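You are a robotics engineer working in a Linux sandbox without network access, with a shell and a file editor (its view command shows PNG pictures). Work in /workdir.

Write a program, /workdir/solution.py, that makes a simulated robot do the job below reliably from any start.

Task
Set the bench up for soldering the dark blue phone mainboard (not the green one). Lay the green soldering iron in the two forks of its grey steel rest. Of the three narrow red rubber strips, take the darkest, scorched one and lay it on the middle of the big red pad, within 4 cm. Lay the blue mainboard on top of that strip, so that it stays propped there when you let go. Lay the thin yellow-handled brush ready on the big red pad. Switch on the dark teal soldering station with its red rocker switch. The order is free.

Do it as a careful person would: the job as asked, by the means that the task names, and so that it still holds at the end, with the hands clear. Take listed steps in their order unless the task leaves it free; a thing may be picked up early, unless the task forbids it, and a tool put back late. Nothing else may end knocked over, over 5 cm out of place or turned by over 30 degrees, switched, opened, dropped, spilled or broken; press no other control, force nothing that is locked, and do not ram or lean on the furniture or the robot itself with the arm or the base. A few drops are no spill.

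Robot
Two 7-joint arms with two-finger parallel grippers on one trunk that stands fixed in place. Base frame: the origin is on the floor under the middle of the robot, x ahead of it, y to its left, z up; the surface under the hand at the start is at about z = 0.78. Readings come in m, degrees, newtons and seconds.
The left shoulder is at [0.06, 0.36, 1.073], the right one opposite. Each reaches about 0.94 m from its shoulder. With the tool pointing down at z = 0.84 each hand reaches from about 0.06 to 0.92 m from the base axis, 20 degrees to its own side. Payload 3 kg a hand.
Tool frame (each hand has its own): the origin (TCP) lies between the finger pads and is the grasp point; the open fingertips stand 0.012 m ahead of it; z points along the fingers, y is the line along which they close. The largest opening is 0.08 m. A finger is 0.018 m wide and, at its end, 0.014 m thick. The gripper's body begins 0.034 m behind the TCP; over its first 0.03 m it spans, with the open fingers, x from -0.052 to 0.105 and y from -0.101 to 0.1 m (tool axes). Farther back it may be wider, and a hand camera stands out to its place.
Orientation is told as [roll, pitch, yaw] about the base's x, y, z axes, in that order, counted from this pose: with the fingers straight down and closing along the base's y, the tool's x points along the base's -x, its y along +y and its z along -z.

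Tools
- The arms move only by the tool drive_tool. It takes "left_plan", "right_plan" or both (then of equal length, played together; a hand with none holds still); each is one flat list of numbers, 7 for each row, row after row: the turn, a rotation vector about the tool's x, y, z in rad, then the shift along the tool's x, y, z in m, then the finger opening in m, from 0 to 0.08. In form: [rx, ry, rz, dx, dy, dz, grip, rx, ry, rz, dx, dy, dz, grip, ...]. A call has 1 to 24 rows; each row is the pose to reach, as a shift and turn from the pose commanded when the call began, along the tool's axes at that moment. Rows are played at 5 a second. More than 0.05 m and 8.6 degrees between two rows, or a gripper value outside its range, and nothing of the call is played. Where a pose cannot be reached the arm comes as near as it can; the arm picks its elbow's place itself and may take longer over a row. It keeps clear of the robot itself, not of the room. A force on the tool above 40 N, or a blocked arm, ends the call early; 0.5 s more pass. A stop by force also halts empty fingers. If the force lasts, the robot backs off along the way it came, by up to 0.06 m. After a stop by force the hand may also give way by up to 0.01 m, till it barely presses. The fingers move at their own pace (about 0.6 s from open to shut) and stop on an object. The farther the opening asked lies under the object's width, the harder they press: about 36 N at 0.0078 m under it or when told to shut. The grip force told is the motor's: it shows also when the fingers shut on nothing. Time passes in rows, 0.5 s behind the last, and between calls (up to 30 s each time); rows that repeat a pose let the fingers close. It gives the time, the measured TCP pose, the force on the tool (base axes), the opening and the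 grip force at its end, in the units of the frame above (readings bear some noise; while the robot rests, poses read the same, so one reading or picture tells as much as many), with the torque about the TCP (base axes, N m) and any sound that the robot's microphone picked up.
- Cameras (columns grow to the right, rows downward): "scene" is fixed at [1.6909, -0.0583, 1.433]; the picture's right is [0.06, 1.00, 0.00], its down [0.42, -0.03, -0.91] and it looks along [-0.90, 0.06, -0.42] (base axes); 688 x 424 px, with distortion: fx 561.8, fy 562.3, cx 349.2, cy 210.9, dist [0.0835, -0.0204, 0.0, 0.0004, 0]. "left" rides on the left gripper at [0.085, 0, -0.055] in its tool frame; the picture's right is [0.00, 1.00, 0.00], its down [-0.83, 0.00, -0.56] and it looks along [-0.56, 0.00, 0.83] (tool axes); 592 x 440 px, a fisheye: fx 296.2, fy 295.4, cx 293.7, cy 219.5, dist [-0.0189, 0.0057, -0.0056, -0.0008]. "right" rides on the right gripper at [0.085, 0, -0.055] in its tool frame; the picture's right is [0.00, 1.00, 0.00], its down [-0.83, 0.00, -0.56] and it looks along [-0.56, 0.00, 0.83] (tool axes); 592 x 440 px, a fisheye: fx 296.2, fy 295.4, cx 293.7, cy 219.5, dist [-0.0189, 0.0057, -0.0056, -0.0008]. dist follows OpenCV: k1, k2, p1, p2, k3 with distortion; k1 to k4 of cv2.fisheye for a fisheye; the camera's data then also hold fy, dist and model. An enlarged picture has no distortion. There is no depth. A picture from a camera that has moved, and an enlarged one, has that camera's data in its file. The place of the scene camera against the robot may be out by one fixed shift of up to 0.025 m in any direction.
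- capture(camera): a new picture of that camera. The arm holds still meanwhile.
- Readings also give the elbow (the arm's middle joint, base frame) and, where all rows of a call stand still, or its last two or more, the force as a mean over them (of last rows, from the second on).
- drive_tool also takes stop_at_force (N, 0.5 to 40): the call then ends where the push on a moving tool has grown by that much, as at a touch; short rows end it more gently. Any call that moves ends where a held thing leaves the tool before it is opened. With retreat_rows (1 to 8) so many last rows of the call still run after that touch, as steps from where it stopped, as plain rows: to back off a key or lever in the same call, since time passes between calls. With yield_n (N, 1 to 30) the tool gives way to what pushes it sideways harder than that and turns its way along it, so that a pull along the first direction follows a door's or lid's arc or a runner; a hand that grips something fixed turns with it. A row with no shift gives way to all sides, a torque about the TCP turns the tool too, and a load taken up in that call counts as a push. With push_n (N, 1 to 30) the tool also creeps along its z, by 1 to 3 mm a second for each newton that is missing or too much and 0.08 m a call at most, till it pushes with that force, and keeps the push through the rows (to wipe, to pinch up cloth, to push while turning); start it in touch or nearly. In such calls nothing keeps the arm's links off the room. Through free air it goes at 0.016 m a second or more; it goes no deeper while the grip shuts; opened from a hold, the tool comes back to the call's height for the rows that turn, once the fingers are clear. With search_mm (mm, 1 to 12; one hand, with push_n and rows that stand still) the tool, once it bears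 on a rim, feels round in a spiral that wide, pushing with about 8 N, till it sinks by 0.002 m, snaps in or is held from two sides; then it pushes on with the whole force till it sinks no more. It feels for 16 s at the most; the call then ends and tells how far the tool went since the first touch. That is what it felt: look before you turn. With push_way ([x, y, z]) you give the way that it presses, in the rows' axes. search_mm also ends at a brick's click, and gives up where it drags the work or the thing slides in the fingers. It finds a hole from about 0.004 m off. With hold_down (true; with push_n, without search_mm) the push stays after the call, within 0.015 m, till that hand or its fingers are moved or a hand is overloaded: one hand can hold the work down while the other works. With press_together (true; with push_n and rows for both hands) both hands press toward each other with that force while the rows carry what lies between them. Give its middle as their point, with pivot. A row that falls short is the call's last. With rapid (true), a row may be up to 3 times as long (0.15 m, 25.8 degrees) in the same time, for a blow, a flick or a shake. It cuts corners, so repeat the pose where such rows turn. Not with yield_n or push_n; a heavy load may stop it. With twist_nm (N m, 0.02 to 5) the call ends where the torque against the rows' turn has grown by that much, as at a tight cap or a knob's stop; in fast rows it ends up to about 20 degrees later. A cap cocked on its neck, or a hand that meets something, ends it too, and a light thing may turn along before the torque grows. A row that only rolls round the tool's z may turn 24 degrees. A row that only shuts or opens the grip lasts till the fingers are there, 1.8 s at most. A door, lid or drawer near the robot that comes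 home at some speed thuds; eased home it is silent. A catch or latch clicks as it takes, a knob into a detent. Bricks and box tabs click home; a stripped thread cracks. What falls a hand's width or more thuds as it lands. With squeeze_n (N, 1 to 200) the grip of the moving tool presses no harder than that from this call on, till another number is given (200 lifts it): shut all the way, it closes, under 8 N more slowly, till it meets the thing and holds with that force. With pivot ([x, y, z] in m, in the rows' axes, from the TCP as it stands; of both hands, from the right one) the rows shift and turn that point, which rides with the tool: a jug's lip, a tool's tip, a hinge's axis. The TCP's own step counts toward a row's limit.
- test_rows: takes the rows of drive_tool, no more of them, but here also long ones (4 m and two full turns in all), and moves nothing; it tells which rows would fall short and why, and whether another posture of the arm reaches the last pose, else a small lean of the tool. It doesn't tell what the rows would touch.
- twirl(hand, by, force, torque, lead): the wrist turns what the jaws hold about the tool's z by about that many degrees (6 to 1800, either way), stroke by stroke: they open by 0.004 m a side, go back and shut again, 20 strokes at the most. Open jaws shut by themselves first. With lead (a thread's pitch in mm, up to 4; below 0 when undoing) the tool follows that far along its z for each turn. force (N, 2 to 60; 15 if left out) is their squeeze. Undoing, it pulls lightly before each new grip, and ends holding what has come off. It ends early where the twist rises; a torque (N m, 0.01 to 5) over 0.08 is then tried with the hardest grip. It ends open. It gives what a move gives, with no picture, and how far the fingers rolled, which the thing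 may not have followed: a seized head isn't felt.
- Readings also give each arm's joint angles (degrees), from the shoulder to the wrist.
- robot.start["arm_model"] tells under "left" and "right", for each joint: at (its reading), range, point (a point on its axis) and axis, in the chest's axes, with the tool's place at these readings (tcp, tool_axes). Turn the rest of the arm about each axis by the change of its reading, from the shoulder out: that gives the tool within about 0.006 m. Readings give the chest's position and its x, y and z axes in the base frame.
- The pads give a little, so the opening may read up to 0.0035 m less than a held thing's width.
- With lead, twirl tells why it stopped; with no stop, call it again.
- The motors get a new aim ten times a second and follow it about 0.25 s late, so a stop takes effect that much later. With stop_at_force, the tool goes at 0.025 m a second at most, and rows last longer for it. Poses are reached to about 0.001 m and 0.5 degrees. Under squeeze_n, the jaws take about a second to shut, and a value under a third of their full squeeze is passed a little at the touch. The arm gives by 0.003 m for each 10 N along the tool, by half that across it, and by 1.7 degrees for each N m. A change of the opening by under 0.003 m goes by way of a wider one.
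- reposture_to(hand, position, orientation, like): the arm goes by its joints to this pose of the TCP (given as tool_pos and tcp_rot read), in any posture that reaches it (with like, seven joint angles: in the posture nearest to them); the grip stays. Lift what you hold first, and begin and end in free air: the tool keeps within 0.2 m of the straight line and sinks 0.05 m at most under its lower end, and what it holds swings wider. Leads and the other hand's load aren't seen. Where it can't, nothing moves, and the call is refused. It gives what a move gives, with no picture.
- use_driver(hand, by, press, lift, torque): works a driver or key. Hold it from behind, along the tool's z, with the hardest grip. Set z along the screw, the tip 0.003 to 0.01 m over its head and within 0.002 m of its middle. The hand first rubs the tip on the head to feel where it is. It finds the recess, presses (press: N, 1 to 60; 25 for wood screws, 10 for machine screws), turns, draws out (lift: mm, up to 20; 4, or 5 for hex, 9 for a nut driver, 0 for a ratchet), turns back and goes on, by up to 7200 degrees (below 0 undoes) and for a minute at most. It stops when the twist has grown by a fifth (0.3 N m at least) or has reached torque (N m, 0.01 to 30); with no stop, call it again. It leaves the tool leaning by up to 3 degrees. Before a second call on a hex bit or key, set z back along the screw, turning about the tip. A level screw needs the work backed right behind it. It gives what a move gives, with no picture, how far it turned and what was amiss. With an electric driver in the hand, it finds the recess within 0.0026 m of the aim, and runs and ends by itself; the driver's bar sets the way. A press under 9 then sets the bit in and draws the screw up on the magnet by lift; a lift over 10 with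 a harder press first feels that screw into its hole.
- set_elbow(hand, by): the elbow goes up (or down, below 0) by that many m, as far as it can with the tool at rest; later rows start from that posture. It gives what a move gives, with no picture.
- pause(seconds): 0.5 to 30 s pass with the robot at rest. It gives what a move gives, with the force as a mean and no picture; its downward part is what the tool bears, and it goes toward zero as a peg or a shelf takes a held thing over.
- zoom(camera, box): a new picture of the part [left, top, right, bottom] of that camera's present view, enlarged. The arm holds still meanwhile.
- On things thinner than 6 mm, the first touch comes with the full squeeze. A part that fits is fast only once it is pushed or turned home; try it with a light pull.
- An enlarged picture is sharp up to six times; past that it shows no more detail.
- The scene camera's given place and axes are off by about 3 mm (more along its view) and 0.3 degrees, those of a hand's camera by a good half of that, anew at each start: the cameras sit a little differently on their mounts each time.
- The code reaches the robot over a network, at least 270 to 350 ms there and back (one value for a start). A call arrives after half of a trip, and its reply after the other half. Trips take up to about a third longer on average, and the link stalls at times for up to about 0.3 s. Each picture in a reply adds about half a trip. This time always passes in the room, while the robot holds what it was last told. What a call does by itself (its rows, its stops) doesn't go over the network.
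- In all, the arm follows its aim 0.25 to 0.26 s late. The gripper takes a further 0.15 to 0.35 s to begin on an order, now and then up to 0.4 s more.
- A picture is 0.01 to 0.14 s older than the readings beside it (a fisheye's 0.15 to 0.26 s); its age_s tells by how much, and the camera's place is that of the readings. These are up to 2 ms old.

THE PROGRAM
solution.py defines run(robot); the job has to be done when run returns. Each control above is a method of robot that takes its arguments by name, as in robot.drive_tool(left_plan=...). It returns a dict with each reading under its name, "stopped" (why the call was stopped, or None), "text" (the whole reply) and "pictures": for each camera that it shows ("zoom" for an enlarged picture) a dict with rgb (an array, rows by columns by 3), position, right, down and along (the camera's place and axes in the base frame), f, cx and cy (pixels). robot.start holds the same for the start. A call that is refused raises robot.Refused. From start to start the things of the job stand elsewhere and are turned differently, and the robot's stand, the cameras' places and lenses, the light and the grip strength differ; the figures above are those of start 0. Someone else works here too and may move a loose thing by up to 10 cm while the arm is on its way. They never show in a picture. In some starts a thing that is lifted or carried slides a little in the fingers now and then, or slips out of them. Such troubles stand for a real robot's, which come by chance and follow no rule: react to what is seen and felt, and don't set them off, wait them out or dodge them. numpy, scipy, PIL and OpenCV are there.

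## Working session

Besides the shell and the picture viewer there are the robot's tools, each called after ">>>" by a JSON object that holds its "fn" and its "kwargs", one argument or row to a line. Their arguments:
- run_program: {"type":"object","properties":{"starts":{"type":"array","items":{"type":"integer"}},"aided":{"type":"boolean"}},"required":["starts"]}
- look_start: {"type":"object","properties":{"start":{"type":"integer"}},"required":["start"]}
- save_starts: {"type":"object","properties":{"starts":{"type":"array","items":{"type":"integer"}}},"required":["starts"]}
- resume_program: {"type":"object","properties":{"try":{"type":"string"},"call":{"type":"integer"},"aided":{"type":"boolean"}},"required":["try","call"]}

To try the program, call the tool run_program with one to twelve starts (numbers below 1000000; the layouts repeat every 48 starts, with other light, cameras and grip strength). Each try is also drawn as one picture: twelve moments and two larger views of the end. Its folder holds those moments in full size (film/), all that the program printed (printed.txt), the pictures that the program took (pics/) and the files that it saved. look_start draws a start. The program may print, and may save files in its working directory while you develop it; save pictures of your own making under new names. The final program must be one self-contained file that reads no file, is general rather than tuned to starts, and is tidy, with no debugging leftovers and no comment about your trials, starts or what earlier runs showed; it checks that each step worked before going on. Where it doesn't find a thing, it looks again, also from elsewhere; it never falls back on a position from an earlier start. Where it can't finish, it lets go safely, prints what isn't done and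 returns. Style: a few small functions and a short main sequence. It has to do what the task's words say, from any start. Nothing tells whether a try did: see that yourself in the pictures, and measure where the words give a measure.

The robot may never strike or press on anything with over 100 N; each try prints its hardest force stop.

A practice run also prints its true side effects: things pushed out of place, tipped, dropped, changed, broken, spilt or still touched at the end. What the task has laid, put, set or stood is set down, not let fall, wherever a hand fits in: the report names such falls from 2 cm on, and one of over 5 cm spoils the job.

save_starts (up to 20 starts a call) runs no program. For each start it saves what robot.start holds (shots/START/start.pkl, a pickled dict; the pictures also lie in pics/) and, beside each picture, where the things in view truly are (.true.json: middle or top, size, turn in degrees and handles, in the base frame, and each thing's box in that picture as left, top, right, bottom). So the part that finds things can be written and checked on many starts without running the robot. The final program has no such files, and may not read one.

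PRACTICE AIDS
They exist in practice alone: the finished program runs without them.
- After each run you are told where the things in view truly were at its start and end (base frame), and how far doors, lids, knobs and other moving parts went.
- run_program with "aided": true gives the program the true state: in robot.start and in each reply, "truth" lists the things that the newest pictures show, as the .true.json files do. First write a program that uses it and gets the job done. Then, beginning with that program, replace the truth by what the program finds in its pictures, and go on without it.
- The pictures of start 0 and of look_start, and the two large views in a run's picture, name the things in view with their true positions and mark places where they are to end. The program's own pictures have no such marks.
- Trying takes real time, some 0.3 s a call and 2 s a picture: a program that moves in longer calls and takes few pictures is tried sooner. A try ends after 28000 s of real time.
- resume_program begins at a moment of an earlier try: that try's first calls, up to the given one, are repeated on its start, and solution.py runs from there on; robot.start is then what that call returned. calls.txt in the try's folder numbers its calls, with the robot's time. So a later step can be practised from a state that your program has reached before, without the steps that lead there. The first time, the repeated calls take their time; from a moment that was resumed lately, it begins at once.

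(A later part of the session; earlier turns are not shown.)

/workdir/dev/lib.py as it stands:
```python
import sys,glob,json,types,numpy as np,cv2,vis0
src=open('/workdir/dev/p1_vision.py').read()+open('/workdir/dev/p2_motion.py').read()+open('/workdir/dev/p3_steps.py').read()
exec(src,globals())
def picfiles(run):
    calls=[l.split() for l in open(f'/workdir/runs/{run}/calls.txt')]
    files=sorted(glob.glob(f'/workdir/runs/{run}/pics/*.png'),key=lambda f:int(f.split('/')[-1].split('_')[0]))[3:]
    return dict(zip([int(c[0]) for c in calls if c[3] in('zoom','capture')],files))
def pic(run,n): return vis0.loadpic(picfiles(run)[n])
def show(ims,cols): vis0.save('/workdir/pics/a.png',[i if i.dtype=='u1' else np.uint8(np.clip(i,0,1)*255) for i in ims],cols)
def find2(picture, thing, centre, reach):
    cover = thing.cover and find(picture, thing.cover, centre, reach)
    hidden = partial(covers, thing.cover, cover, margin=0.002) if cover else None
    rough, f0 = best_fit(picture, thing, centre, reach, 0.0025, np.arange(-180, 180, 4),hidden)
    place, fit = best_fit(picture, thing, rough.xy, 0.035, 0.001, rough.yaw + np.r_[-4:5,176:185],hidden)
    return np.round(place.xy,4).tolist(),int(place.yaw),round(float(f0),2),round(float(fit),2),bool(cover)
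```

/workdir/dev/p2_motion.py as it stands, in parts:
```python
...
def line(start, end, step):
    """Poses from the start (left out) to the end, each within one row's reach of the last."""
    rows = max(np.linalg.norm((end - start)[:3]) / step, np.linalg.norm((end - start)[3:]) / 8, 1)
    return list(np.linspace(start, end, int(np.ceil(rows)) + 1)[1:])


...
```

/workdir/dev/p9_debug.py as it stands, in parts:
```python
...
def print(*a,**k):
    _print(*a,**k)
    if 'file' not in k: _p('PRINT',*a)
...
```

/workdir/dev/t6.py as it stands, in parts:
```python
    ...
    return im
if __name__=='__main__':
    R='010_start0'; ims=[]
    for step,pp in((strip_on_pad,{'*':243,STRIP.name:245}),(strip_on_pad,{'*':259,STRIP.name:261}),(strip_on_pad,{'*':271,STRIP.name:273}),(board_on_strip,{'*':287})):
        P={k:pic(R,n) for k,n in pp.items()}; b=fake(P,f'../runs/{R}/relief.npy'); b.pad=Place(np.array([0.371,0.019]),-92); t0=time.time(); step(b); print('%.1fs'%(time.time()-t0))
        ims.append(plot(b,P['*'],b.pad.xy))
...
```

>>> {"fn": "run_program", "kwargs": {
  "starts": [0,1,3,5,11,13],
  "aided": true
}}

```text
start 0: the program ran to its end; ended at 349 s after 141 calls; force stops 0; side effects: none; picture: runs/016_start0/film.png
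truly, at the start (base frame, m): soldering iron middle [0.321, -0.047, 0.795], turned -101.0 degrees; iron rest top [0.347, -0.205, 0.804], turned -90.0 degrees; scorched rubber block middle [0.409, 0.145, 0.787], turned 0.0 degrees; red soldering pad middle [0.372, 0.02, 0.785], turned -92.0 degrees; blue phone mainboard middle [0.351, 0.098, 0.79], turned 22.0 degrees; yellow flux brush middle [0.859, 0.248, 0.784], turned 112.0 degrees; soldering station switch middle [0.606, -0.168, 0.83], turned to -12.0 degrees (shut -12.0, open 12.0); flux jar lid middle [0.6, 0.14, 0.801], turned -90.0 degrees; fan rotor middle [0.585, -0.43, 0.847], turned to -0.0 degrees (shut 0.0, open 360.0); flux jar middle [0.6, 0.14, 0.791], turned -90.0 degrees; board brush middle [0.591, 0.289, 0.786], turned -82.0 degrees; tan supply lead middle [0.415, 0.328, 0.845]; broken display piece middle [0.498, 0.225, 0.781], turned 0.0 degrees; camera bracket middle [0.506, 0.151, 0.784], turned -92.0 degrees; solder mask jar lid middle [0.71, 0.185, 0.805], turned -90.0 degrees; black jack adapter middle [0.492, 0.264, 0.783], turned -98.0 degrees
truly, at the end (base frame, m): soldering iron middle [0.345, -0.189, 0.811], turned -91.0 degrees; iron rest top [0.347, -0.205, 0.804], turned -90.0 degrees; scorched rubber block middle [0.363, 0.045, 0.792], turned 19.0 degrees; red soldering pad middle [0.372, 0.02, 0.785], turned -92.0 degrees; blue phone mainboard middle [0.36, 0.044, 0.798], turned 21.0 degrees; yellow flux brush middle [0.378, 0.114, 0.792], turned 178.0 degrees; soldering station switch middle [0.606, -0.168, 0.83], turned to 11.8 degrees (shut -12.0, open 12.0); long rubber block middle [0.417, 0.175, 0.787], turned 0.0 degrees; white ear tip middle [0.482, 0.102,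 0.789], turned -87.0 degrees; tan supply lead middle [0.415, 0.328, 0.845]; earbud cell middle [0.475, 0.104, 0.785], turned -101.0 degrees; white supply lead middle [0.401, 0.33, 0.844]; taped sensor middle [0.475, 0.092, 0.785], turned -94.0 degrees; white earbud middle [0.47, 0.069, 0.791], turned -102.0 degrees; loudspeaker module middle [0.396, 0.246, 0.785], turned -28.0 degrees; camera bracket middle [0.506, 0.151, 0.784], turned -92.0 degrees
truly, parts that move: soldering station switch turns from -12 (shut) to 12 (open) degrees: -12 at the start, -12 to 11.8 on the way, 11.8 at the end; fan rotor turns from 0 (shut) to 360 (open) degrees: -0 at the start, -0 to -0 on the way, -0 at the end; temperature dial turns from 0 (shut) to 240 (open) degrees: 120 at the start, 120 to 120 on the way, 120 at the end; middle mat lid turns from 0 (shut) to 130 (open) degrees: -0 at the start, -0 to -0 on the way, -0 at the end; right mat lid turns from 0 (shut) to 130 (open) degrees: -0 at the start, -0 to -0 on the way, -0 at the end; left mat lid turns from 0 (shut) to 130 (open) degrees: -0 at the start, -0 to -0 on the way, -0 at the end; curing box lid turns from 0 (shut) to 100 (open) degrees: -0 at the start, -0 to -0 on the way, -0 at the end; tweezers arm turns from 0 (shut) to 5 (open) degrees: -0 at the start, -0 to -0 on the way, -0 at the end
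The bench is set up.

start 1: the program ran to its end; ended at 370 s after 152 calls; force stops 0; side effects: none; picture: runs/016_start1/film.png
truly, at the start (base frame, m): soldering iron middle [0.371, -0.047, 0.795], turned -101.0 degrees; iron rest top [0.397, -0.205, 0.804], turned -90.0 degrees; scorched rubber block middle [0.459, 0.145, 0.787], turned 0.0 degrees; red soldering pad middle [0.422, 0.02, 0.785], turned -92.0 degrees; blue phone mainboard middle [0.412, 0.104, 0.79], turned -16.0 degrees; yellow flux brush middle [0.904, 0.186, 0.784], turned 5.0 degrees; soldering station switch middle [0.656, -0.168, 0.83], turned to -12.0 degrees (shut -12.0, open 12.0); tan supply lead middle [0.465, 0.328, 0.845]; white supply lead middle [0.451, 0.33, 0.844]; beige supply lead middle [0.459, 0.338, 0.84]; charger switch middle [0.59, 0.525, 0.987], turned to -12.0 degrees (shut -12.0, open 12.0); red supply lead middle [0.438, 0.34, 0.832]; black jack adapter middle [0.542, 0.264, 0.783], turned -98.0 degrees; board brush middle [0.641, 0.289, 0.786], turned -82.0 degrees; broken display piece middle [0.548, 0.225, 0.781], turned 0.0 degrees; flux jar lid middle [0.65, 0.14, 0.801], turned -90.0 degrees
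truly, at the end (base frame, m): soldering iron middle [0.393, -0.194, 0.811], turned -89.0 degrees; iron rest top [0.397, -0.205, 0.804], turned -90.0 degrees; scorched rubber block middle [0.411, 0.048, 0.792], turned 20.0 degrees; red soldering pad middle [0.422, 0.02, 0.785], turned -92.0 degrees; blue phone mainboard middle [0.411, 0.049, 0.798], turned 21.0 degrees; yellow flux brush middle [0.426, 0.115, 0.792], turned -2.0 degrees; soldering station switch middle [0.656, -0.168, 0.83], turned to 12.0 degrees (shut -12.0, open 12.0); white ear tip middle [0.532, 0.102, 0.789], turned -87.0 degrees; white earbud middle [0.52, 0.069, 0.791], turned -102.0 degrees; earbud cell middle [0.525, 0.104, 0.785], turned -100.0 degrees; taped sensor middle [0.525, 0.092, 0.785], turned -94.0 degrees; earpiece speaker middle [0.507, 0.056, 0.789], turned -67.0 degrees; long rubber block middle [0.467, 0.175, 0.787], turned 0.0 degrees; large shield can middle [0.555, 0.109, 0.784], turned -75.0 degrees; plastic pry stick middle [0.527, 0.043, 0.79], turned -28.0 degrees; camera bracket middle [0.556, 0.151, 0.784], turned -92.0 degrees
truly, parts that move: soldering station switch turns from -12 (shut) to 12 (open) degrees: -12 at the start, -12 to 12 on the way, 12 at the end; charger switch turns from -12 (shut) to 12 (open) degrees: -12 at the start, -12 to -12 on the way, -12 at the end; temperature dial turns from 0 (shut) to 240 (open) degrees: 120 at the start, 120 to 120 on the way, 120 at the end; tweezers arm turns from 0 (shut) to 5 (open) degrees: -0 at the start, -0 to -0 on the way, -0 at the end; middle mat lid turns from 0 (shut) to 130 (open) degrees: -0 at the start, -0 to -0 on the way, -0 at the end; curing box lid turns from 0 (shut) to 100 (open) degrees: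 -0 at the start, -0 to -0 on the way, -0 at the end; right mat lid turns from 0 (shut) to 130 (open) degrees: -0 at the start, -0 to -0 on the way, -0 at the end; earbud case lid turns from 0 (shut) to 105 (open) degrees: -0 at the start, -0 to -0 on the way, -0 at the end
The bench is set up.

start 3: the program ran to its end; ended at 1979 s after 758 calls; force stops 1, the hardest at 40 N; side effects: board brush was pushed out of place; alcohol was pushed out of place; mask brush was pushed out of place; pry blue was pushed out of place; picture: runs/016_start3/film.png
truly, at the start (base frame, m): soldering iron middle [0.321, 0.053, 0.795], turned -101.0 degrees; iron rest top [0.347, -0.105, 0.804], turned -90.0 degrees; scorched rubber block middle [0.409, 0.245, 0.787], turned 0.0 degrees; red soldering pad middle [0.372, 0.12, 0.785], turned -92.0 degrees; blue phone mainboard middle [0.396, 0.2, 0.79], turned 91.0 degrees; yellow flux brush middle [0.835, 0.531, 0.784], turned -51.0 degrees; soldering station switch middle [0.606, -0.068, 0.83], turned to -12.0 degrees (shut -12.0, open 12.0); tan supply lead middle [0.415, 0.428, 0.845]; white supply lead middle [0.401, 0.43, 0.844]; beige supply lead middle [0.409, 0.438, 0.84]; red supply lead middle [0.388, 0.44, 0.832]; charger switch middle [0.54, 0.625, 0.987], turned to -12.0 degrees (shut -12.0, open 12.0); black jack adapter middle [0.492, 0.364, 0.783], turned -98.0 degrees; broken display piece middle [0.498, 0.325, 0.781], turned 0.0 degrees; earbud case lid middle [0.368, 0.466, 0.823], turned to -0.0 degrees (shut 0.0, open 105.0); long rubber block middle [0.417, 0.275, 0.787], turned 0.0 degrees
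truly, at the end (base frame, m): soldering iron middle [0.345, -0.092, 0.811], turned -91.0 degrees; iron rest top [0.346, -0.107, 0.804], turned -90.0 degrees; scorched rubber block middle [0.348, 0.126, 0.792], turned 19.0 degrees; red soldering pad middle [0.365, 0.108, 0.785], turned -91.0 degrees; blue phone mainboard middle [0.337, 0.124, 0.798], turned 111.0 degrees; yellow flux brush middle [0.367, 0.197, 0.792], turned -1.0 degrees; soldering station switch middle [0.606, -0.068, 0.83], turned to 12.0 degrees (shut -12.0, open 12.0); white earbud middle [0.462, 0.159, 0.791], turned -101.0 degrees; white ear tip middle [0.475, 0.192, 0.789], turned -85.0 degrees; earbud cell middle [0.467, 0.193, 0.785], turned -98.0 degrees; taped sensor middle [0.467, 0.181, 0.785], turned -93.0 degrees; earpiece speaker middle [0.45, 0.145, 0.789], turned -67.0 degrees; plastic pry stick middle [0.47, 0.132, 0.79], turned -27.0 degrees; large shield can middle [0.497, 0.198, 0.784], turned -75.0 degrees; square lithium cell middle [0.496, 0.158, 0.785], turned -69.0 degrees; long rubber block middle [0.41, 0.264, 0.787], turned 0.0 degrees
truly, parts that move: soldering station switch turns from -12 (shut) to 12 (open) degrees: -12 at the start, -12 to 12 on the way, 12 at the end; charger switch turns from -12 (shut) to 12 (open) degrees: -12 at the start, -12 to -12 on the way, -12 at the end; earbud case lid turns from 0 (shut) to 105 (open) degrees: -0 at the start, -0 to -0 on the way, -0 at the end; temperature dial turns from 0 (shut) to 240 (open) degrees: 120 at the start, 120 to 120 on the way, 120 at the end; curing box lid turns from 0 (shut) to 100 (open) degrees: -0 at the start, -0 to -0 on the way, -0 at the end; right mat lid turns from 0 (shut) to 130 (open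) degrees: -0 at the start, -0 to -0 on the way, -0 at the end; middle mat lid turns from 0 (shut) to 130 (open) degrees: -0 at the start, -0 to -0 on the way, -0 at the end; curing box button slides from 0 (shut) to 2 (open) mm: -0 at the start, -0 to -0 on the way, -0 at the end
 hand is not clear yet: a pose is out of reach
The hand is not clear yet: a pose is out of reach
iron_on_rest: a pose is out of reach
The hand is not clear yet: a pose is out of reach
The hand is not clear yet: a pose is out of reach
The hand is not clear yet: a pose is out of reach
iron_on_rest: a pose is out of reach
The hand is not clear yet: a pose is out of reach
The hand is not clear yet: a pose is out of reach
The hand is not clear yet: a pose is out of reach
brush_on_pad: the fingers did not close well on the yellow brush
brush_on_pad: the fingers did not close well on the yellow brush
brush_on_pad: the fingers did not close well on the yellow brush
brush_on_pad: a finger came down on something at the yellow brush
brush_on_pad: a finger came down on something at the yellow brush
brush_on_pad: a finger came down on something at the yellow brush
brush_on_pad: stopped in row 3 (left hand): the held thing left the tool; the commanded pose is now the measured one
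iron_on_rest: a pose is out of reach
The hand is not clear yet: a pose is out of reach
The hand is not clear yet: a pose is out of reach
The hand is not clear yet: a pose is out of reach
iron_on_rest: a pose is out of reach
The hand is not clear yet: a pose is out of reach
The hand is not clear yet: a pose is out of reach
The hand is not clear yet: a pose is out of reach
iron_on_rest: a pose is out of reach
The hand is not clear yet: a pose is out of reach
The hand is not clear yet: a pose is out of reach
The hand is not clear yet: a pose is out of reach
iron_on_rest: a pose is out of reach
The hand is not clear yet: a pose is out of reach
The hand is not clear yet: a pose is out of reach
The hand is not clear yet: a pose is out of reach
iron_on_rest: a pose is out of reach
The hand is not clear yet: a pose is out of reach
The hand is not clear yet: a pose is out of reach
The hand is not clear yet: a pose is out of reach
iron_on_rest: a pose is out of reach
The hand is not clear yet: a pose is out of reach
The hand is not clear yet: a pose is out of reach
The hand is not clear yet: a pose is out of reach
iron_on_rest: a pose is out of reach
The hand is not clear yet: a pose is out of reach
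The hand is not clear yet: a pose is out of reach
The hand is not clear yet: a pose is out of reach
iron_on_rest: a pose is out of reach
The hand is not clear yet: a pose is out of reach
The hand is not clear yet: a pose is out of reach
The hand is not clear yet: a pose is out of reach
Not done: iron on rest

start 5: the program ran to its end; ended at 365 s after 152 calls; force stops 0; side effects: none; picture: runs/016_start5/film.png
truly, at the start (base frame, m): soldering iron middle [0.371, -0.047, 0.795], turned -101.0 degrees; iron rest top [0.397, -0.205, 0.804], turned -90.0 degrees; scorched rubber block middle [0.459, 0.145, 0.787], turned 0.0 degrees; red soldering pad middle [0.422, 0.02, 0.785], turned -92.0 degrees; blue phone mainboard middle [0.413, 0.099, 0.79], turned 153.0 degrees; yellow flux brush middle [0.909, 0.301, 0.784], turned 129.0 degrees; soldering station switch middle [0.656, -0.168, 0.83], turned to -12.0 degrees (shut -12.0, open 12.0); temperature dial middle [0.664, -0.117, 0.839], turned to 120.0 degrees (shut 0.0, open 240.0); tan supply lead middle [0.465, 0.328, 0.845]; curing box lid middle [0.484, -0.271, 0.815], turned to -0.0 degrees (shut 0.0, open 100.0); white supply lead middle [0.451, 0.33, 0.844]; beige supply lead middle [0.459, 0.338, 0.84]; fan rotor middle [0.635, -0.43, 0.847], turned to -0.0 degrees (shut 0.0, open 360.0); soldering iron cord middle [0.548, -0.223, 0.784]; soldering station middle [0.67, -0.135, 0.804], turned -90.0 degrees; red supply lead middle [0.438, 0.34, 0.832]
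truly, at the end (base frame, m): soldering iron middle [0.396, -0.192, 0.811], turned -90.0 degrees; iron rest top [0.397, -0.206, 0.804], turned -90.0 degrees; scorched rubber block middle [0.407, 0.044, 0.792], turned 29.0 degrees; red soldering pad middle [0.422, 0.02, 0.785], turned -92.0 degrees; blue phone mainboard middle [0.405, 0.045, 0.798], turned -152.0 degrees; yellow flux brush middle [0.422, 0.113, 0.792], turned 179.0 degrees; soldering station switch middle [0.656, -0.168, 0.83], turned to 12.0 degrees (shut -12.0, open 12.0); white ear tip middle [0.532, 0.102, 0.789], turned -87.0 degrees; white earbud middle [0.52, 0.069, 0.791], turned -102.0 degrees; earbud cell middle [0.525, 0.104, 0.785], turned -101.0 degrees; taped sensor middle [0.525, 0.092, 0.785], turned -94.0 degrees; earpiece speaker middle [0.507, 0.056, 0.789], turned -66.0 degrees; long rubber block middle [0.467, 0.175, 0.787], turned 0.0 degrees; plastic pry stick middle [0.527, 0.043, 0.79], turned -28.0 degrees; large shield can middle [0.555, 0.109, 0.784], turned -75.0 degrees; square lithium cell middle [0.553, 0.068, 0.785], turned -70.0 degrees
truly, parts that move: soldering station switch turns from -12 (shut) to 12 (open) degrees: -12 at the start, -12 to 12 on the way, 12 at the end; temperature dial turns from 0 (shut) to 240 (open) degrees: 120 at the start, 120 to 120 on the way, 120 at the end; curing box lid turns from 0 (shut) to 100 (open) degrees: -0 at the start, -0 to -0 on the way, -0 at the end; fan rotor turns from 0 (shut) to 360 (open) degrees: -0 at the start, -0 to -0 on the way, -0 at the end; charger switch turns from -12 (shut) to 12 (open) degrees: -12 at the start, -12 to -12 on the way, -12 at the end; heating plate dial turns from 0 (shut) to 240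 (open) degrees: 0 at the start, 0 to 0 on the way, 0 at the end; earbud case lid turns from 0 (shut) to 105 (open) degrees: -0 at the start, -0 to -0 on the way, -0 at the end; tweezers arm turns from 0 (shut) to 5 (open) degrees: -0 at the start, -0 to -0 on the way, -0 at the end
The bench is set up.

start 11: the program ran to its end; ended at 795 s after 366 calls; force stops 0; side effects: none; picture: runs/016_start11/film.png
truly, at the start (base frame, m): soldering iron middle [0.271, -0.047, 0.795], turned -101.0 degrees; iron rest top [0.297, -0.205, 0.804], turned -90.0 degrees; scorched rubber block middle [0.359, 0.145, 0.787], turned 0.0 degrees; red soldering pad middle [0.322, 0.02, 0.785], turned -92.0 degrees; blue phone mainboard middle [0.375, 0.092, 0.79], turned -178.0 degrees; yellow flux brush middle [0.69, 0.472, 0.784], turned -1.0 degrees; soldering station switch middle [0.556, -0.168, 0.83], turned to -12.0 degrees (shut -12.0, open 12.0); flux jar lid middle [0.55, 0.14, 0.801], turned -90.0 degrees; flux jar middle [0.55, 0.14, 0.791], turned -90.0 degrees; large shield can middle [0.455, 0.109, 0.784], turned -75.0 degrees; camera bracket middle [0.456, 0.151, 0.784], turned -92.0 degrees; square lithium cell middle [0.453, 0.068, 0.785], turned -70.0 degrees; solder mask jar lid middle [0.66, 0.185, 0.805], turned -90.0 degrees; white earbud middle [0.42, 0.069, 0.791], turned -102.0 degrees; earbud cell middle [0.425, 0.104, 0.785], turned -101.0 degrees; taped sensor middle [0.425, 0.092, 0.785], turned -94.0 degrees
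truly, at the end (base frame, m): soldering iron middle [0.295, -0.191, 0.811], turned -90.0 degrees; iron rest top [0.297, -0.205, 0.804], turned -90.0 degrees; scorched rubber block middle [0.293, 0.031, 0.792], turned -91.0 degrees; red soldering pad middle [0.322, 0.02, 0.785], turned -92.0 degrees; blue phone mainboard middle [0.292, 0.03, 0.798], turned 177.0 degrees; yellow flux brush middle [0.69, 0.472, 0.784], turned -1.0 degrees; soldering station switch middle [0.556, -0.168, 0.83], turned to 12.0 degrees (shut -12.0, open 12.0); charger switch middle [0.49, 0.525, 0.987], turned to -12.0 degrees (shut -12.0, open 12.0); alcohol dispenser middle [0.67, 0.39, 0.822], turned -85.0 degrees; steel bench block middle [0.57, 0.435, 0.79], turned -82.0 degrees; fan rotor middle [0.535, -0.43, 0.847], turned to -0.0 degrees (shut 0.0, open 360.0); steel screw tray middle [0.7, 0.29, 0.786], turned -86.0 degrees; bent spring clip middle [0.7, 0.29, 0.785], turned -90.0 degrees; gold phone middle [0.555, 0.62, 0.784], turned -87.0 degrees; fume fan middle [0.52, -0.43, 0.842], turned -90.0 degrees; red mask brush middle [0.622, 0.3, 0.784], turned -88.0 degrees
truly, parts that move: soldering station switch turns from -12 (shut) to 12 (open) degrees: -12 at the start, -12 to 12 on the way, 12 at the end; temperature dial turns from 0 (shut) to 240 (open) degrees: 120 at the start, 120 to 120 on the way, 120 at the end; right mat lid turns from 0 (shut) to 130 (open) degrees: -0 at the start, -0 to -0 on the way, -0 at the end; middle mat lid turns from 0 (shut) to 130 (open) degrees: -0 at the start, -0 to -0 on the way, -0 at the end; left mat lid turns from 0 (shut) to 130 (open) degrees: -0 at the start, -0 to -0 on the way, -0 at the end; curing box lid turns from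 0 (shut) to 100 (open) degrees: -0 at the start, -0 to -0 on the way, -0 at the end; tweezers arm turns from 0 (shut) to 5 (open) degrees: -0 at the start, -0 to -0 on the way, -0 at the end; charger switch turns from -12 (shut) to 12 (open) degrees: -12 at the start, -12 to -12 on the way, -12 at the end
ose is out of reach
board_on_strip: a finger came down on something at the blue mainboard
brush_on_pad: a pose is out of reach
The hand is not clear yet: a pose is out of reach
The hand is not clear yet: a pose is out of reach
The hand is not clear yet: a pose is out of reach
brush_on_pad: a finger came down on something at the yellow brush
brush_on_pad: a finger came down on something at the yellow brush
brush_on_pad: a finger came down on something at the yellow brush
brush_on_pad: a finger came down on something at the yellow brush
brush_on_pad: a finger came down on something at the yellow brush
brush_on_pad: a pose is out of reach
The hand is not clear yet: a pose is out of reach
The hand is not clear yet: a pose is out of reach
The hand is not clear yet: a pose is out of reach
brush_on_pad: a pose is out of reach
The hand is not clear yet: a pose is out of reach
The hand is not clear yet: a pose is out of reach
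The hand is not clear yet: a pose is out of reach
brush_on_pad: a pose is out of reach
The hand is not clear yet: a pose is out of reach
The hand is not clear yet: a pose is out of reach
The hand is not clear yet: a pose is out of reach
brush_on_pad: a pose is out of reach
The hand is not clear yet: a pose is out of reach
The hand is not clear yet: a pose is out of reach
The hand is not clear yet: a pose is out of reach
brush_on_pad: a pose is out of reach
The hand is not clear yet: a pose is out of reach
The hand is not clear yet: a pose is out of reach
The hand is not clear yet: a pose is out of reach
brush_on_pad: a pose is out of reach
The hand is not clear yet: a pose is out of reach
The hand is not clear yet: a pose is out of reach
The hand is not clear yet: a pose is out of reach
brush_on_pad: a pose is out of reach
The hand is not clear yet: a pose is out of reach
The hand is not clear yet: a pose is out of reach
The hand is not clear yet: a pose is out of reach
brush_on_pad: a pose is out of reach
The hand is not clear yet: a pose is out of reach
The hand is not clear yet: a pose is out of reach
The hand is not clear yet: a pose is out of reach
brush_on_pad: a pose is out of reach
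The hand is not clear yet: a pose is out of reach
The hand is not clear yet: a pose is out of reach
The hand is not clear yet: a pose is out of reach
brush_on_pad: a pose is out of reach
The hand is not clear yet: a pose is out of reach
The hand is not clear yet: a pose is out of reach
The hand is not clear yet: a pose is out of reach
Not done: brush on pad

start 13: the program ran to its end; ended at 433 s after 175 calls; force stops 0; side effects: none; picture: runs/016_start13/film.png
truly, at the start (base frame, m): soldering iron middle [0.371, -0.047, 0.795], turned -101.0 degrees; iron rest top [0.397, -0.205, 0.804], turned -90.0 degrees; scorched rubber block middle [0.459, 0.145, 0.787], turned 0.0 degrees; red soldering pad middle [0.422, 0.02, 0.785], turned -92.0 degrees; blue phone mainboard middle [0.433, 0.103, 0.792], turned -126.0 degrees; yellow flux brush middle [0.852, 0.319, 0.784], turned 88.0 degrees; soldering station switch middle [0.656, -0.168, 0.83], turned to -12.0 degrees (shut -12.0, open 12.0); tan supply lead middle [0.465, 0.328, 0.845]; white supply lead middle [0.451, 0.33, 0.844]; beige supply lead middle [0.459, 0.338, 0.84]; red supply lead middle [0.438, 0.34, 0.832]; charger switch middle [0.59, 0.525, 0.987], turned to -12.0 degrees (shut -12.0, open 12.0); black jack adapter middle [0.542, 0.264, 0.783], turned -98.0 degrees; broken display piece middle [0.548, 0.225, 0.781], turned 0.0 degrees; earbud case lid middle [0.418, 0.366, 0.823], turned to -0.0 degrees (shut 0.0, open 105.0); long rubber block middle [0.467, 0.175, 0.787], turned 0.0 degrees
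truly, at the end (base frame, m): soldering iron middle [0.395, -0.193, 0.811], turned -90.0 degrees; iron rest top [0.397, -0.206, 0.804], turned -90.0 degrees; scorched rubber block middle [0.409, 0.046, 0.792], turned 19.0 degrees; red soldering pad middle [0.422, 0.02, 0.785], turned -92.0 degrees; blue phone mainboard middle [0.408, 0.049, 0.798], turned -159.0 degrees; yellow flux brush middle [0.423, 0.115, 0.792], turned -2.0 degrees; soldering station switch middle [0.656, -0.168, 0.83], turned to 12.0 degrees (shut -12.0, open 12.0); white ear tip middle [0.533, 0.102, 0.789], turned -87.0 degrees; white earbud middle [0.52, 0.069, 0.791], turned -102.0 degrees; earbud cell middle [0.525, 0.104, 0.785], turned -101.0 degrees; taped sensor middle [0.525, 0.092, 0.785], turned -94.0 degrees; earpiece speaker middle [0.507, 0.056, 0.789], turned -66.0 degrees; long rubber block middle [0.467, 0.175, 0.787], turned 0.0 degrees; plastic pry stick middle [0.527, 0.043, 0.79], turned -28.0 degrees; large shield can middle [0.555, 0.109, 0.784], turned -75.0 degrees; square lithium cell middle [0.553, 0.068, 0.785], turned -70.0 degrees
truly, parts that move: soldering station switch turns from -12 (shut) to 12 (open) degrees: -12 at the start, -12 to 12 on the way, 12 at the end; charger switch turns from -12 (shut) to 12 (open) degrees: -12 at the start, -12 to -12 on the way, -12 at the end; earbud case lid turns from 0 (shut) to 105 (open) degrees: -0 at the start, -0 to -0 on the way, -0 at the end; temperature dial turns from 0 (shut) to 240 (open) degrees: 120 at the start, 120 to 120 on the way, 120 at the end; tweezers arm turns from 0 (shut) to 5 (open) degrees: -0 at the start, -0 to -0 on the way, -0 at the end; middle mat lid turns from 0 (shut) to 130 (open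) degrees: -0 at the start, -0 to -0 on the way, -0 at the end; curing box lid turns from 0 (shut) to 100 (open) degrees: -0 at the start, -0 to -0 on the way, -0 at the end; right mat lid turns from 0 (shut) to 130 (open) degrees: -0 at the start, -0 to -0 on the way, -0 at the end
strip_on_pad: stopped in row 10 (left hand): the held thing left the tool; the commanded pose is now the measured one
The bench is set up.
```

```bash
cd /workdir && grep -v "fit " runs/016_start3/log.txt | cut -c1-330 | awk 'NR<=60'
```

```text
  62.6 #25 camera error left [ 0.00228541 -0.00113001]
  71.3 #29 CARRY left soldering iron 2.49 ((0.01, 0.0), 0, 0, 0, 0.012) [0.315, 0.029, 0.8, -102.0, 0.0] [0.348, -0.114, 0.816, -90.0, 0.0]
  82.9 #33 touch [0.3158, 0.0293, 0.8002, -102.0, 0.0] off [0.4, 0.1, 0.2]
  86.3 #34 jaws 0 0.0111
  87.8 #35 jaws 0 0.0105
  94.8 #38 touch [0.3484, -0.1147, 0.8166, -90.1, -0.1] off [0.4, -0.2, 0.6]
  97.2 #40 jaws 0.0205 0.0205
 111.6 #47   plan scorched strip 1.83 ((0.012, 0.0), 0, 0, 0, 0.027)
 111.6 #47   plan scorched strip 1.70 ((0.012, 0.0), 0, 0, 0, 0.027)
 111.6 #47   plan blue mainboard 1.62 ((0.007, 0.0), 180, 0, 0, 0.044)
 126.9 #52 SLID [0.3609, 0.2434]
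 153.6 #62 camera error right [-0.00149626 -0.00117738]
 161.5 #66   plan scorched strip 1.45 ((-0.024, 0.0), 0, 0, 0, 0.027)
 161.5 #66   plan scorched strip 1.21 ((-0.024, 0.0), 0, 0, 0, 0.027)
 161.5 #66   plan blue mainboard 1.51 ((0.004, 0.0), 0, 0, 0, 0.044)
 161.5 #66 CARRY right scorched strip 1.45 ((-0.024, 0.0), 0, 0, 0, 0.027) [0.338, 0.245, 0.8, -2.0, 0.0] [0.332, 0.13, 0.804, 18.0, 0.0]
 176.4 #70 touch [0.3373, 0.2462, 0.8001, -2.1, 0.1] off [-0.6, 1.0, 0.1]
 180.0 #71 jaws 0 0.0258
 181.4 #72 jaws 0 0.0251
 187.6 #75 touch [0.3323, 0.1304, 0.811, 17.8, -0.2] off [0.5, 0.7, 7.0]
 190.5 #77 jaws 0.0351 0.0349
 201.1 #82 CARRY right blue mainboard 1.84 ((0.004, 0.0), 0, 0, 0, 0.044) [0.394, 0.203, 0.8, 90.0, 0.0] [0.344, 0.139, 0.808, 109.0, 0.0]
 210.8 #85 touch [0.394, 0.2021, 0.8003, 90.2, 0.2] off [0.0, -0.9, 0.3]
 214.1 #86 jaws 0 0.0423
 215.5 #87 jaws 0 0.0422
 221.9 #90 touch [0.3435, 0.1382, 0.8082, 109.3, 0.1] off [-0.5, -0.6, 0.2]
 225.1 #92 jaws 0.0522 0.057
 262.6 #107   plan yellow brush 3.96 ((0.042, 0.0), 0, -12, 30, 0.007)
 262.6 #107 CARRY left yellow brush 3.96 ((0.042, 0.0), 0, -12, 30, 0.007) [0.861, 0.498, 0.794, -21.0, -12.0] [0.416, 0.207, 0.802, 8.0, -12.0]
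 277.7 #111 touch [0.8615, 0.4987, 0.794, -21.0, -12.3] off [0.1, 0.3, 0.4]
 279.6 #112 jaws 0 0.0143
 281.1 #113 jaws 0 0.0047
 287.7 #115 !! [0.6366, 0.3506, 0.8379] [-0.2, -11.1, -6.8] 0.0046 stopped in row 6 (left hand): the force on the tool passed its limit at 40 N (the readings are from after the stop); the commanded pose is now the measured one None [] [15.9, 24.6, -13.2, 128.5, 20.8, 17.4, -21.7]
 287.7 #115 PRINT brush_on_pad: stopped in row 6 (left hand): the force on the tool passed its limit at 40 N (the readings are from after the stop); the commanded pose is now the measured one
 292.6 #119 jaws 0.0146 0.0142
 315.0 #131   plan yellow brush 12.24 ((0.0, 0.0), 0, 0, 0, 0.007)
 315.0 #131 CARRY left yellow brush 12.24 ((0.0, 0.0), 0, 0, 0, 0.007) [0.598, 0.356, 0.792, -5.0, 0.0] [0.366, 0.2, 0.8, -1.0, 0.0]
 325.5 #133 touch [0.5973, 0.3548, 0.8124, -5.3, 0.3] off [-0.8, -0.8, 20.4]
 325.5 #133 PRINT brush_on_pad: a finger came down on something at the yellow brush
 347.7 #145   plan yellow brush 12.21 ((0.0, 0.0), 180, 0, 0, 0.007)
 347.7 #145 CARRY left yellow brush 12.21 ((0.0, 0.0), 180, 0, 0, 0.007) [0.598, 0.357, 0.792, -186.0, 0.0] [0.366, 0.197, 0.8, -181.0, 0.0]
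 362.3 #148 touch [0.5977, 0.3575, 0.8207, -186.0, -0.3] off [0.1, 0.9, 28.7]
 362.3 #148 PRINT brush_on_pad: a finger came down on something at the yellow brush
 384.6 #160   plan yellow brush 12.43 ((0.012, 0.0), 0, 0, 0, 0.007)
 384.6 #160 CARRY left yellow brush 12.43 ((0.012, 0.0), 0, 0, 0, 0.007) [0.609, 0.355, 0.792, -6.0, 0.0] [0.378, 0.2, 0.8, -1.0, 0.0]
 398.9 #163 touch [0.609, 0.3556, 0.8179, -6.1, 0.3] off [0.5, 0.3, 25.9]
 398.9 #163 PRINT brush_on_pad: a finger came down on something at the yellow brush
 421.1 #175   plan yellow brush 12.38 ((0.006, 0.0), 180, 0, 0, 0.007)
 421.1 #175 CARRY left yellow brush 12.38 ((0.006, 0.0), 180, 0, 0, 0.007) [0.606, 0.352, 0.792, -186.0, 0.0] [0.372, 0.201, 0.8, -181.0, 0.0]
 435.9 #178 touch [0.6053, 0.3515, 0.8196, -186.3, -0.1] off [-0.3, -0.5, 27.6]
 435.9 #178 PRINT brush_on_pad: a finger came down on something at the yellow brush
 458.3 #190   plan yellow brush 12.64 ((0.0, 0.0), 0, 20, 0, 0.007)
 458.3 #190 CARRY left yellow brush 12.64 ((0.0, 0.0), 0, 20, 0, 0.007) [0.599, 0.352, 0.794, -6.0, 20.0] [0.366, 0.2, 0.802, -1.0, 20.0]
 475.2 #194 touch [0.5984, 0.3516, 0.795, -6.0, 20.0] off [-0.2, -0.5, 0.6]
 477.8 #195 jaws 0 0.0002
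 479.3 #196 jaws 0 0.0002
 481.7 #198 jaws 0.018 0.0184
 483.4 #199 PRINT brush_on_pad: the fingers did not close well on the yellow brush
 505.5 #211   plan yellow brush 12.34 ((0.0, 0.0), 0, 0, 0, 0.007)
 505.5 #211 CARRY left yellow brush 12.34 ((0.0, 0.0), 0, 0, 0, 0.007) [0.591, 0.352, 0.792, -8.0, 0.0] [0.366, 0.2, 0.8, -1.0, 0.0]
```

```bash
cd /workdir && grep -v "fit " runs/016_start11/log.txt | cut -c1-330 | awk 'NR<=75'; tail -1 runs/016_start*/log.txt
```

```text
  61.9 #25 camera error left [ 0.00059503 -0.00067708]
  70.9 #29 CARRY left soldering iron 6.56 ((0.02, 0.0), 0, 0, 0, 0.012) [0.263, -0.08, 0.8, -102.0, 0.0] [0.296, -0.225, 0.816, -90.0, 0.0]
  83.0 #33 touch [0.2632, -0.08, 0.8004, -102.1, -0.1] off [-0.1, 0.1, 0.4]
  85.6 #34 jaws 0 0.0109
  87.1 #35 jaws 0 0.0104
  94.4 #38 touch [0.2965, -0.2251, 0.8164, -89.8, -0.3] off [0.0, -0.1, 0.4]
  97.1 #40 jaws 0.0204 0.0206
 105.7 #44 !! [0.2439, -0.2954, 1.0099] [0.0, 19.9, -104.8] 0.0797 None None [('left hand out of reach, approached as far as the arm can', 'row 4 (row 4: the arm would meet the other arm; short by 0.031 m and 8.0 degrees)')] [56.8, 44.5, 32.9, 65.3, -29.0, 95.4, -17.0]
 105.7 #44 PRINT iron_on_rest: a pose is out of reach
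 114.6 #49 !! [0.2446, -0.2884, 1.0099] [-0.1, 20.0, -111.1] 0.0797 None None [('left hand out of reach, approached as far as the arm can', 'row 3 (row 3: the arm would meet the other arm; short by 0.029 m and 4.0 degrees)')] [61.5, 39.7, 23.8, 70.3, -24.2, 91.2, -25.0]
 114.6 #49 PRINT iron_on_rest: a pose is out of reach
 123.9 #54 !! [0.246, -0.2878, 1.0093] [0.0, 19.9, -110.7] 0.0797 None None [('left hand out of reach, approached as far as the arm can', 'row 3 (row 3: the arm would meet the other arm; short by 0.031 m and 4.0 degrees)')] [74.1, 37.4, 4.6, 71.2, -13.3, 88.6, -30.2]
 123.9 #54 PRINT iron_on_rest: a pose is out of reach
 132.3 #59 !! [0.245, -0.2889, 1.0096] [-0.1, 20.3, -111.1] 0.0797 None None [('left hand out of reach, approached as far as the arm can', 'row 3 (row 3: the arm would meet the other arm; short by 0.03 m and 4.0 degrees)')] [73.7, 38.0, 5.5, 70.3, -14.1, 89.3, -30.2]
 132.3 #59 PRINT iron_on_rest: a pose is out of reach
 141.0 #64 !! [0.2448, -0.2899, 1.0103] [-0.2, 19.8, -110.9] 0.0797 None None [('left hand out of reach, approached as far as the arm can', 'row 3 (row 3: the arm would meet the other arm; short by 0.029 m and 4.0 degrees)')] [72.9, 37.9, 6.4, 70.4, -14.1, 89.1, -29.8]
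 141.0 #64 PRINT iron_on_rest: a pose is out of reach
 149.7 #69 !! [0.2459, -0.2879, 1.0085] [0.3, 19.9, -110.8] 0.0797 None None [('left hand out of reach, approached as far as the arm can', 'row 3 (row 3: the arm would meet the other arm; short by 0.031 m and 4.0 degrees)')] [74.2, 37.3, 4.6, 71.6, -13.6, 88.1, -30.2]
 149.7 #69 PRINT iron_on_rest: a pose is out of reach
 158.0 #74 !! [0.2451, -0.2889, 1.01] [-0.1, 20.3, -110.9] 0.0797 None None [('left hand out of reach, approached as far as the arm can', 'row 3 (row 3: the arm would meet the other arm; short by 0.03 m and 4.0 degrees)')] [73.7, 38.0, 5.5, 70.3, -14.0, 89.4, -30.1]
 158.0 #74 PRINT iron_on_rest: a pose is out of reach
 167.5 #80   plan scorched strip 1.48 ((0.016, 0.0), 180, 0, 0, 0.027)
 167.5 #80   plan scorched strip 1.44 ((0.016, 0.0), 0, 0, 0, 0.027)
 167.5 #80   plan blue mainboard 4.68 ((0.004, 0.0), 0, 0, 0, 0.044)
 183.1 #85 SLID [0.3105, 0.1451]
 209.2 #95 camera error right [-0.00048296 -0.00012941]
 219.9 #101   plan scorched strip 1.31 ((-0.024, 0.0), 0, 0, 0, 0.027)
 219.9 #101   plan scorched strip 1.29 ((-0.024, 0.0), 0, 0, 0, 0.027)
 219.9 #101   plan blue mainboard 3.61 ((0.004, 0.0), 180, 0, 0, 0.044)
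 219.9 #101 CARRY right scorched strip 1.31 ((-0.024, 0.0), 0, 0, 0, 0.027) [0.287, 0.146, 0.8, -2.0, 0.0] [0.294, 0.055, 0.804, -92.0, 0.0]
 233.1 #105 touch [0.2868, 0.1458, 0.8003, -2.1, 0.0] off [-0.3, -0.2, 0.3]
 235.3 #106 jaws 0 0.0257
 236.7 #107 jaws 0 0.0252
 244.9 #110 touch [0.294, 0.0554, 0.8052, -92.0, 0.0] off [-0.2, 0.4, 1.2]
 247.3 #112 jaws 0.0352 0.0348
 257.9 #117 CARRY right blue mainboard 0.85 ((0.004, 0.0), 180, 0, 0, 0.044) [0.371, 0.092, 0.8, 3.0, 0.0] [0.288, 0.032, 0.808, -3.0, 0.0]
 267.9 #120 touch [0.3709, 0.0937, 0.8024, 3.0, -0.1] off [0.4, 1.4, 2.4]
 267.9 #120 PRINT board_on_strip: a finger came down on something at the blue mainboard
 278.0 #126 CARRY right blue mainboard 0.92 ((0.004, 0.0), 180, 0, 0, 0.044) [0.346, 0.076, 0.8, 3.0, 0.0] [0.289, 0.032, 0.808, -3.0, 0.0]
 286.1 #129 touch [0.3452, 0.0769, 0.8005, 3.1, 0.0] off [-0.3, 0.6, 0.5]
 288.0 #130 jaws 0 0.0425
 289.4 #131 jaws 0 0.0419
 295.8 #134 touch [0.2894, 0.0308, 0.8082, -3.0, -0.1] off [0.9, -0.8, 0.2]
 298.2 #136 jaws 0.0519 0.052
 327.6 #147 !! [0.7497, 0.4548, 1.0916] [-0.2, 19.8, -15.4] 0.0798 None None [('left hand out of reach, approached as far as the arm can', 'row 3 (row 3: the arm is stretched; short by 0.008 m and 0.0 degrees)')] [-0.8, 56.3, -16.0, 26.8, 5.0, 115.8, -25.8]
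 327.6 #147 PRINT brush_on_pad: a pose is out of reach
 330.4 #149 !! [0.7475, 0.4553, 1.0987] [0.2, 19.7, -15.3] 0.0798 None None [('left hand out of reach, approached as far as the arm can', 'row 2 (row 2: the arm is stretched; short by 0.008 m and 0.0 degrees)')] [-1.5, 58.0, -15.8, 22.6, 4.8, 118.1, -25.8]
 330.4 #149 PRINT The hand is not clear yet: a pose is out of reach
 332.8 #151 !! [0.7466, 0.4553, 1.1014] [0.2, 19.6, -15.3] 0.0798 None None [('left hand out of reach, approached as far as the arm can', 'row 1 (row 1: the arm is stretched; short by 0.005 m and 0.0 degrees)')] [-1.6, 58.1, -15.8, 21.9, 4.8, 118.6, -25.8]
 332.8 #151 PRINT The hand is not clear yet: a pose is out of reach
 335.2 #153 !! [0.7435, 0.4556, 1.1088] [-0.3, 19.6, -15.5] 0.0798 None None [('left hand out of reach, approached as far as the arm can', 'row 2 (row 2: the arm is stretched; short by 0.009 m and 0.0 degrees)')] [-0.7, 53.8, -15.6, 28.8, 4.4, 116.2, -26.1]
 335.2 #153 PRINT The hand is not clear yet: a pose is out of reach
 362.3 #165   plan yellow brush 15.76 ((0.048, 0.0), 0, 0, 0, 0.007)
 362.3 #165 CARRY left yellow brush 15.76 ((0.048, 0.0), 0, 0, 0, 0.007) [0.736, 0.47, 0.792, -1.0, 0.0] [0.371, 0.089, 0.8, -12.0, 0.0]
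 374.7 #168 touch [0.7352, 0.47, 0.9575, -1.2, 0.2] off [-1.3, -0.2, 165.5]
 374.7 #168 PRINT brush_on_pad: a finger came down on something at the yellow brush
 403.2 #181   plan yellow brush 15.66 ((0.048, 0.0), 180, 0, 0, 0.007)
 403.2 #181 CARRY left yellow brush 15.66 ((0.048, 0.0), 180, 0, 0, 0.007) [0.736, 0.47, 0.792, -181.0, 0.0] [0.37, 0.088, 0.8, -192.0, 0.0]
 410.0 #183 touch [0.736, 0.4694, 0.9574, -181.3, 0.1] off [-0.5, -0.8, 165.4]
 410.0 #183 PRINT brush_on_pad: a finger came down on something at the yellow brush
 434.9 #196   plan yellow brush 16.03 ((0.042, 0.0), 0, 0, -15, 0.007)
 434.9 #196 CARRY left yellow brush 16.03 ((0.042, 0.0), 0, 0, -15, 0.007) [0.73, 0.471, 0.792, -15.0, 0.0] [0.365, 0.09, 0.8, -12.0, 0.0]
 446.6 #199 touch [0.7308, 0.471, 0.9572, -15.2, 0.0] off [0.3, -0.0, 165.2]
 446.6 #199 PRINT brush_on_pad: a finger came down on something at the yellow brush
 475.9 #212   plan yellow brush 15.80 ((0.012, 0.0), 0, 0, 0, 0.007)
 475.9 #212 CARRY left yellow brush 15.80 ((0.012, 0.0), 0, 0, 0, 0.007) [0.7, 0.471, 0.792, -1.0, 0.0] [0.335, 0.103, 0.8, 8.0, 0.0]
 488.1 #215 touch [0.7001, 0.4718, 0.9572, -1.2, -0.3] off [-0.4, 1.0, 165.2]
 488.1 #215 PRINT brush_on_pad: a finger came down on something at the yellow brush
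 516.4 #228   plan yellow brush 15.75 ((0.006, 0.0), 0, 0, 15, 0.007)
 516.4 #228 CARRY left yellow brush 15.75 ((0.006, 0.0), 0, 0, 15, 0.007) [0.694, 0.471, 0.792, 14.0, 0.0] [0.332, 0.102, 0.8, 8.0, 0.0]
 528.1 #231 touch [0.6941, 0.4709, 0.9575, 13.8, -0.1] off [-0.4, 0.0, 165.5]
 528.1 #231 PRINT brush_on_pad: a finger came down on something at the yellow brush
 545.2 #238 !! [0.7422, 0.5002, 1.0823] [-0.1, 19.9, 29.8] 0.08 None None [('left hand out of reach, approached as far as the arm can', 'row 3 (row 3: the arm is stretched; short by 0.017 m and 0.0 degrees)')] [-9.9, 54.6, -11.2, 30.7, 14.5, 114.4, 15.6]
 545.2 #238 PRINT brush_on_pad: a pose is out of reach
 547.5 #240 !! [0.7397, 0.4992, 1.0889] [-0.1, 20.0, 29.8] 0.08 None None [('left hand out of reach, approached as far as the arm can', 'row 2 (row 2: the arm is stretched; short by 0.008 m and 0.0 degrees)')] [-10.6, 57.3, -11.2, 24.7, 15.1, 117.7, 16.3]tail: option used in invalid context -- 1
```

```bash
cd /workdir && sed -n '105,120p' runs/016_start3/calls.txt | cut -c1-200; ls runs/016_start3 runs/016_start3/film; grep -n "fit yellow" runs/016_start3/log.txt | head -12 | cut -c1-200; for s in 0 1 3 5 11 13; do tail -n1 runs/016_start$s/log.txt; done
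cd dev && cat > t12.py <<'E'
from lib import *
import sys
def relief_img(R,x0=0.2,x1=1.0,y0=-0.1,y1=0.7,sc=3):
    h=np.load(f'../runs/{R}/relief.npy').astype('f4'); i0,i1,j0,j1=[int(v/0.004) for v in (x0,x1,y0+0.8,y1+0.8)]
    h=h[i0:i1,j0:j1]; im=cv2.applyColorMap(np.uint8(np.clip(np.sqrt(h.clip(0)/0.25)*255,0,255)),cv2.COLORMAP_TURBO)[...,::-1]
    im=cv2.resize(im,None,fx=sc,fy=sc,interpolation=0).copy()
    for x in np.arange(x0,x1,0.1): cv2.putText(im,'%.1f'%x,(2,int((x-x0)/0.004*sc)+5),0,0.4,(255,255,255))
    for y in np.arange(y0,y1,0.1): cv2.putText(im,'%.1f'%y,(int((y-y0)/0.004*sc)-8,12),0,0.4,(255,255,255))
    return im
if __name__=='__main__':
    R='016_start3'; im=relief_img(R)
    def P(x,y): return int((y+0.1)/0.004*3),int((x-0.2)/0.004*3)
    cv2.line(im,P(0.861,0.498),P(0.416,0.207),(255,255,255)); cv2.circle(im,P(0.6366,0.3506),4,(255,0,255),-1)
    pf=picfiles(R); print([k for k in pf if 90<k<135])
    ks=[k for k in pf if 96<k<135]
    ims=[im]+[cv2.resize(pic(R,k)['rgb'],None,fx=600/592,fy=600/592) for k in ks]
    ims=[np.pad(i,((0,600-i.shape[0]),(0,600-i.shape[1]),(0,0))) for i in ims]
    print(ks); show([ims[0]]+ims[2:7],3)
E
python t12.py
```

```text
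105 259.5 s capture
106 262.6 s drive_tool
107 262.9 s zoom
108 270.4 s drive_tool
109 272.4 s drive_tool
110 275.2 s drive_tool
111 277.7 s drive_tool
112 279.6 s drive_tool
113 281.1 s drive_tool
114 285.9 s drive_tool
115 287.7 s drive_tool
116 288.8 s drive_tool
117 290.1 s drive_tool
118 291.2 s drive_tool
119 292.6 s drive_tool
120 293.7 s set_elbow
runs/016_start3:
calls.txt
film
film.png
log.txt
pics
printed.txt
relief.npy
solution.py
truths.pkl

runs/016_start3/film:
00_0s.png
01_66s.png
02_125s.png
03_181s.png
04_286s.png
05_452s.png
06_703s.png
07_921s.png
08_1136s.png
09_1333s.png
10_1642s.png
11_1979s.png
9:  38.4 #14   fit yellow brush wide [0.835, 0.53] 128 0.52  err [0.0, -1.0] truth [[0.835, 0.531, 0.784], -51.0, 1]
69: 250.3 #101   fit yellow brush zoom [0.835, 0.531] -51 0.88  err [0.0, 0.0] truth [[0.835, 0.531, 0.784], -51.0, 1]
70: 262.6 #107   fit yellow brush zoom [0.835, 0.531] -51 0.88  err [0.0, 0.0] truth [[0.835, 0.531, 0.784], -51.0, 1]
82: 305.3 #125   fit yellow brush zoom [0.5891, 0.3581] -6 0.86  err [-2.9, 1.1] truth [[0.592, 0.357, 0.84], -5.0, 163]
83: 315.0 #131   fit yellow brush zoom [0.5981, 0.3556] -5 0.84  err [6.1, -1.4] truth [[0.592, 0.357, 0.84], -5.0, 163]
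91: 338.3 #139   fit yellow brush zoom [0.5961, 0.3566] -6 0.84  err [4.1, -0.4] truth [[0.592, 0.357, 0.84], -5.0, 162]
92: 347.7 #145   fit yellow brush zoom [0.5976, 0.3566] -6 0.84  err [5.6, -0.4] truth [[0.592, 0.357, 0.84], -5.0, 162]
100: 375.4 #154   fit yellow brush zoom [0.5951, 0.3566] -6 0.85  err [3.1, -0.4] truth [[0.592, 0.357, 0.84], -5.0, 162]
101: 384.6 #160   fit yellow brush zoom [0.5966, 0.3566] -6 0.85  err [4.6, -0.4] truth [[0.592, 0.357, 0.84], -5.0, 162]
109: 411.6 #169   fit yellow brush zoom [0.6006, 0.3501] -6 0.85  err [7.6, -2.9] truth [[0.593, 0.353, 0.846], -6.0, 169]
110: 421.1 #175   fit yellow brush zoom [0.5996, 0.3526] -6 0.85  err [6.6, -0.4] truth [[0.593, 0.353, 0.846], -6.0, 169]
118: 449.0 #184   fit yellow brush zoom [0.5996, 0.3511] -6 0.85  err [6.6, -1.9] truth [[0.593, 0.353, 0.846], -6.0, 169]
 348.4 #141 real 624.348046541214 cpu 63.459462012 {'drive_tool': 475, 'zoom': 57, 'capture': 25}
 369.2 #152 real 633.7780854701996 cpu 66.87361968 {'drive_tool': 480, 'zoom': 60, 'capture': 25}
1978.6 #758 real 2725.771509408951 cpu 465.210963337 {'drive_tool': 1765, 'zoom': 238, 'capture': 162}
 364.5 #152 real 655.8074421882629 cpu 66.834970885 {'drive_tool': 488, 'zoom': 66, 'capture': 27}
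 794.5 #366 real 1042.8675999641418 cpu 123.049769823 {'drive_tool': 709, 'zoom': 119, 'capture': 34}
 432.7 #175 real 745.0381984710693 cpu 73.371339951 {'drive_tool': 558, 'zoom': 78, 'capture': 28}
[95, 99, 101, 103, 105, 107, 123, 125, 127, 129, 131]
[99, 101, 103, 105, 107, 123, 125, 127, 129, 131]
```

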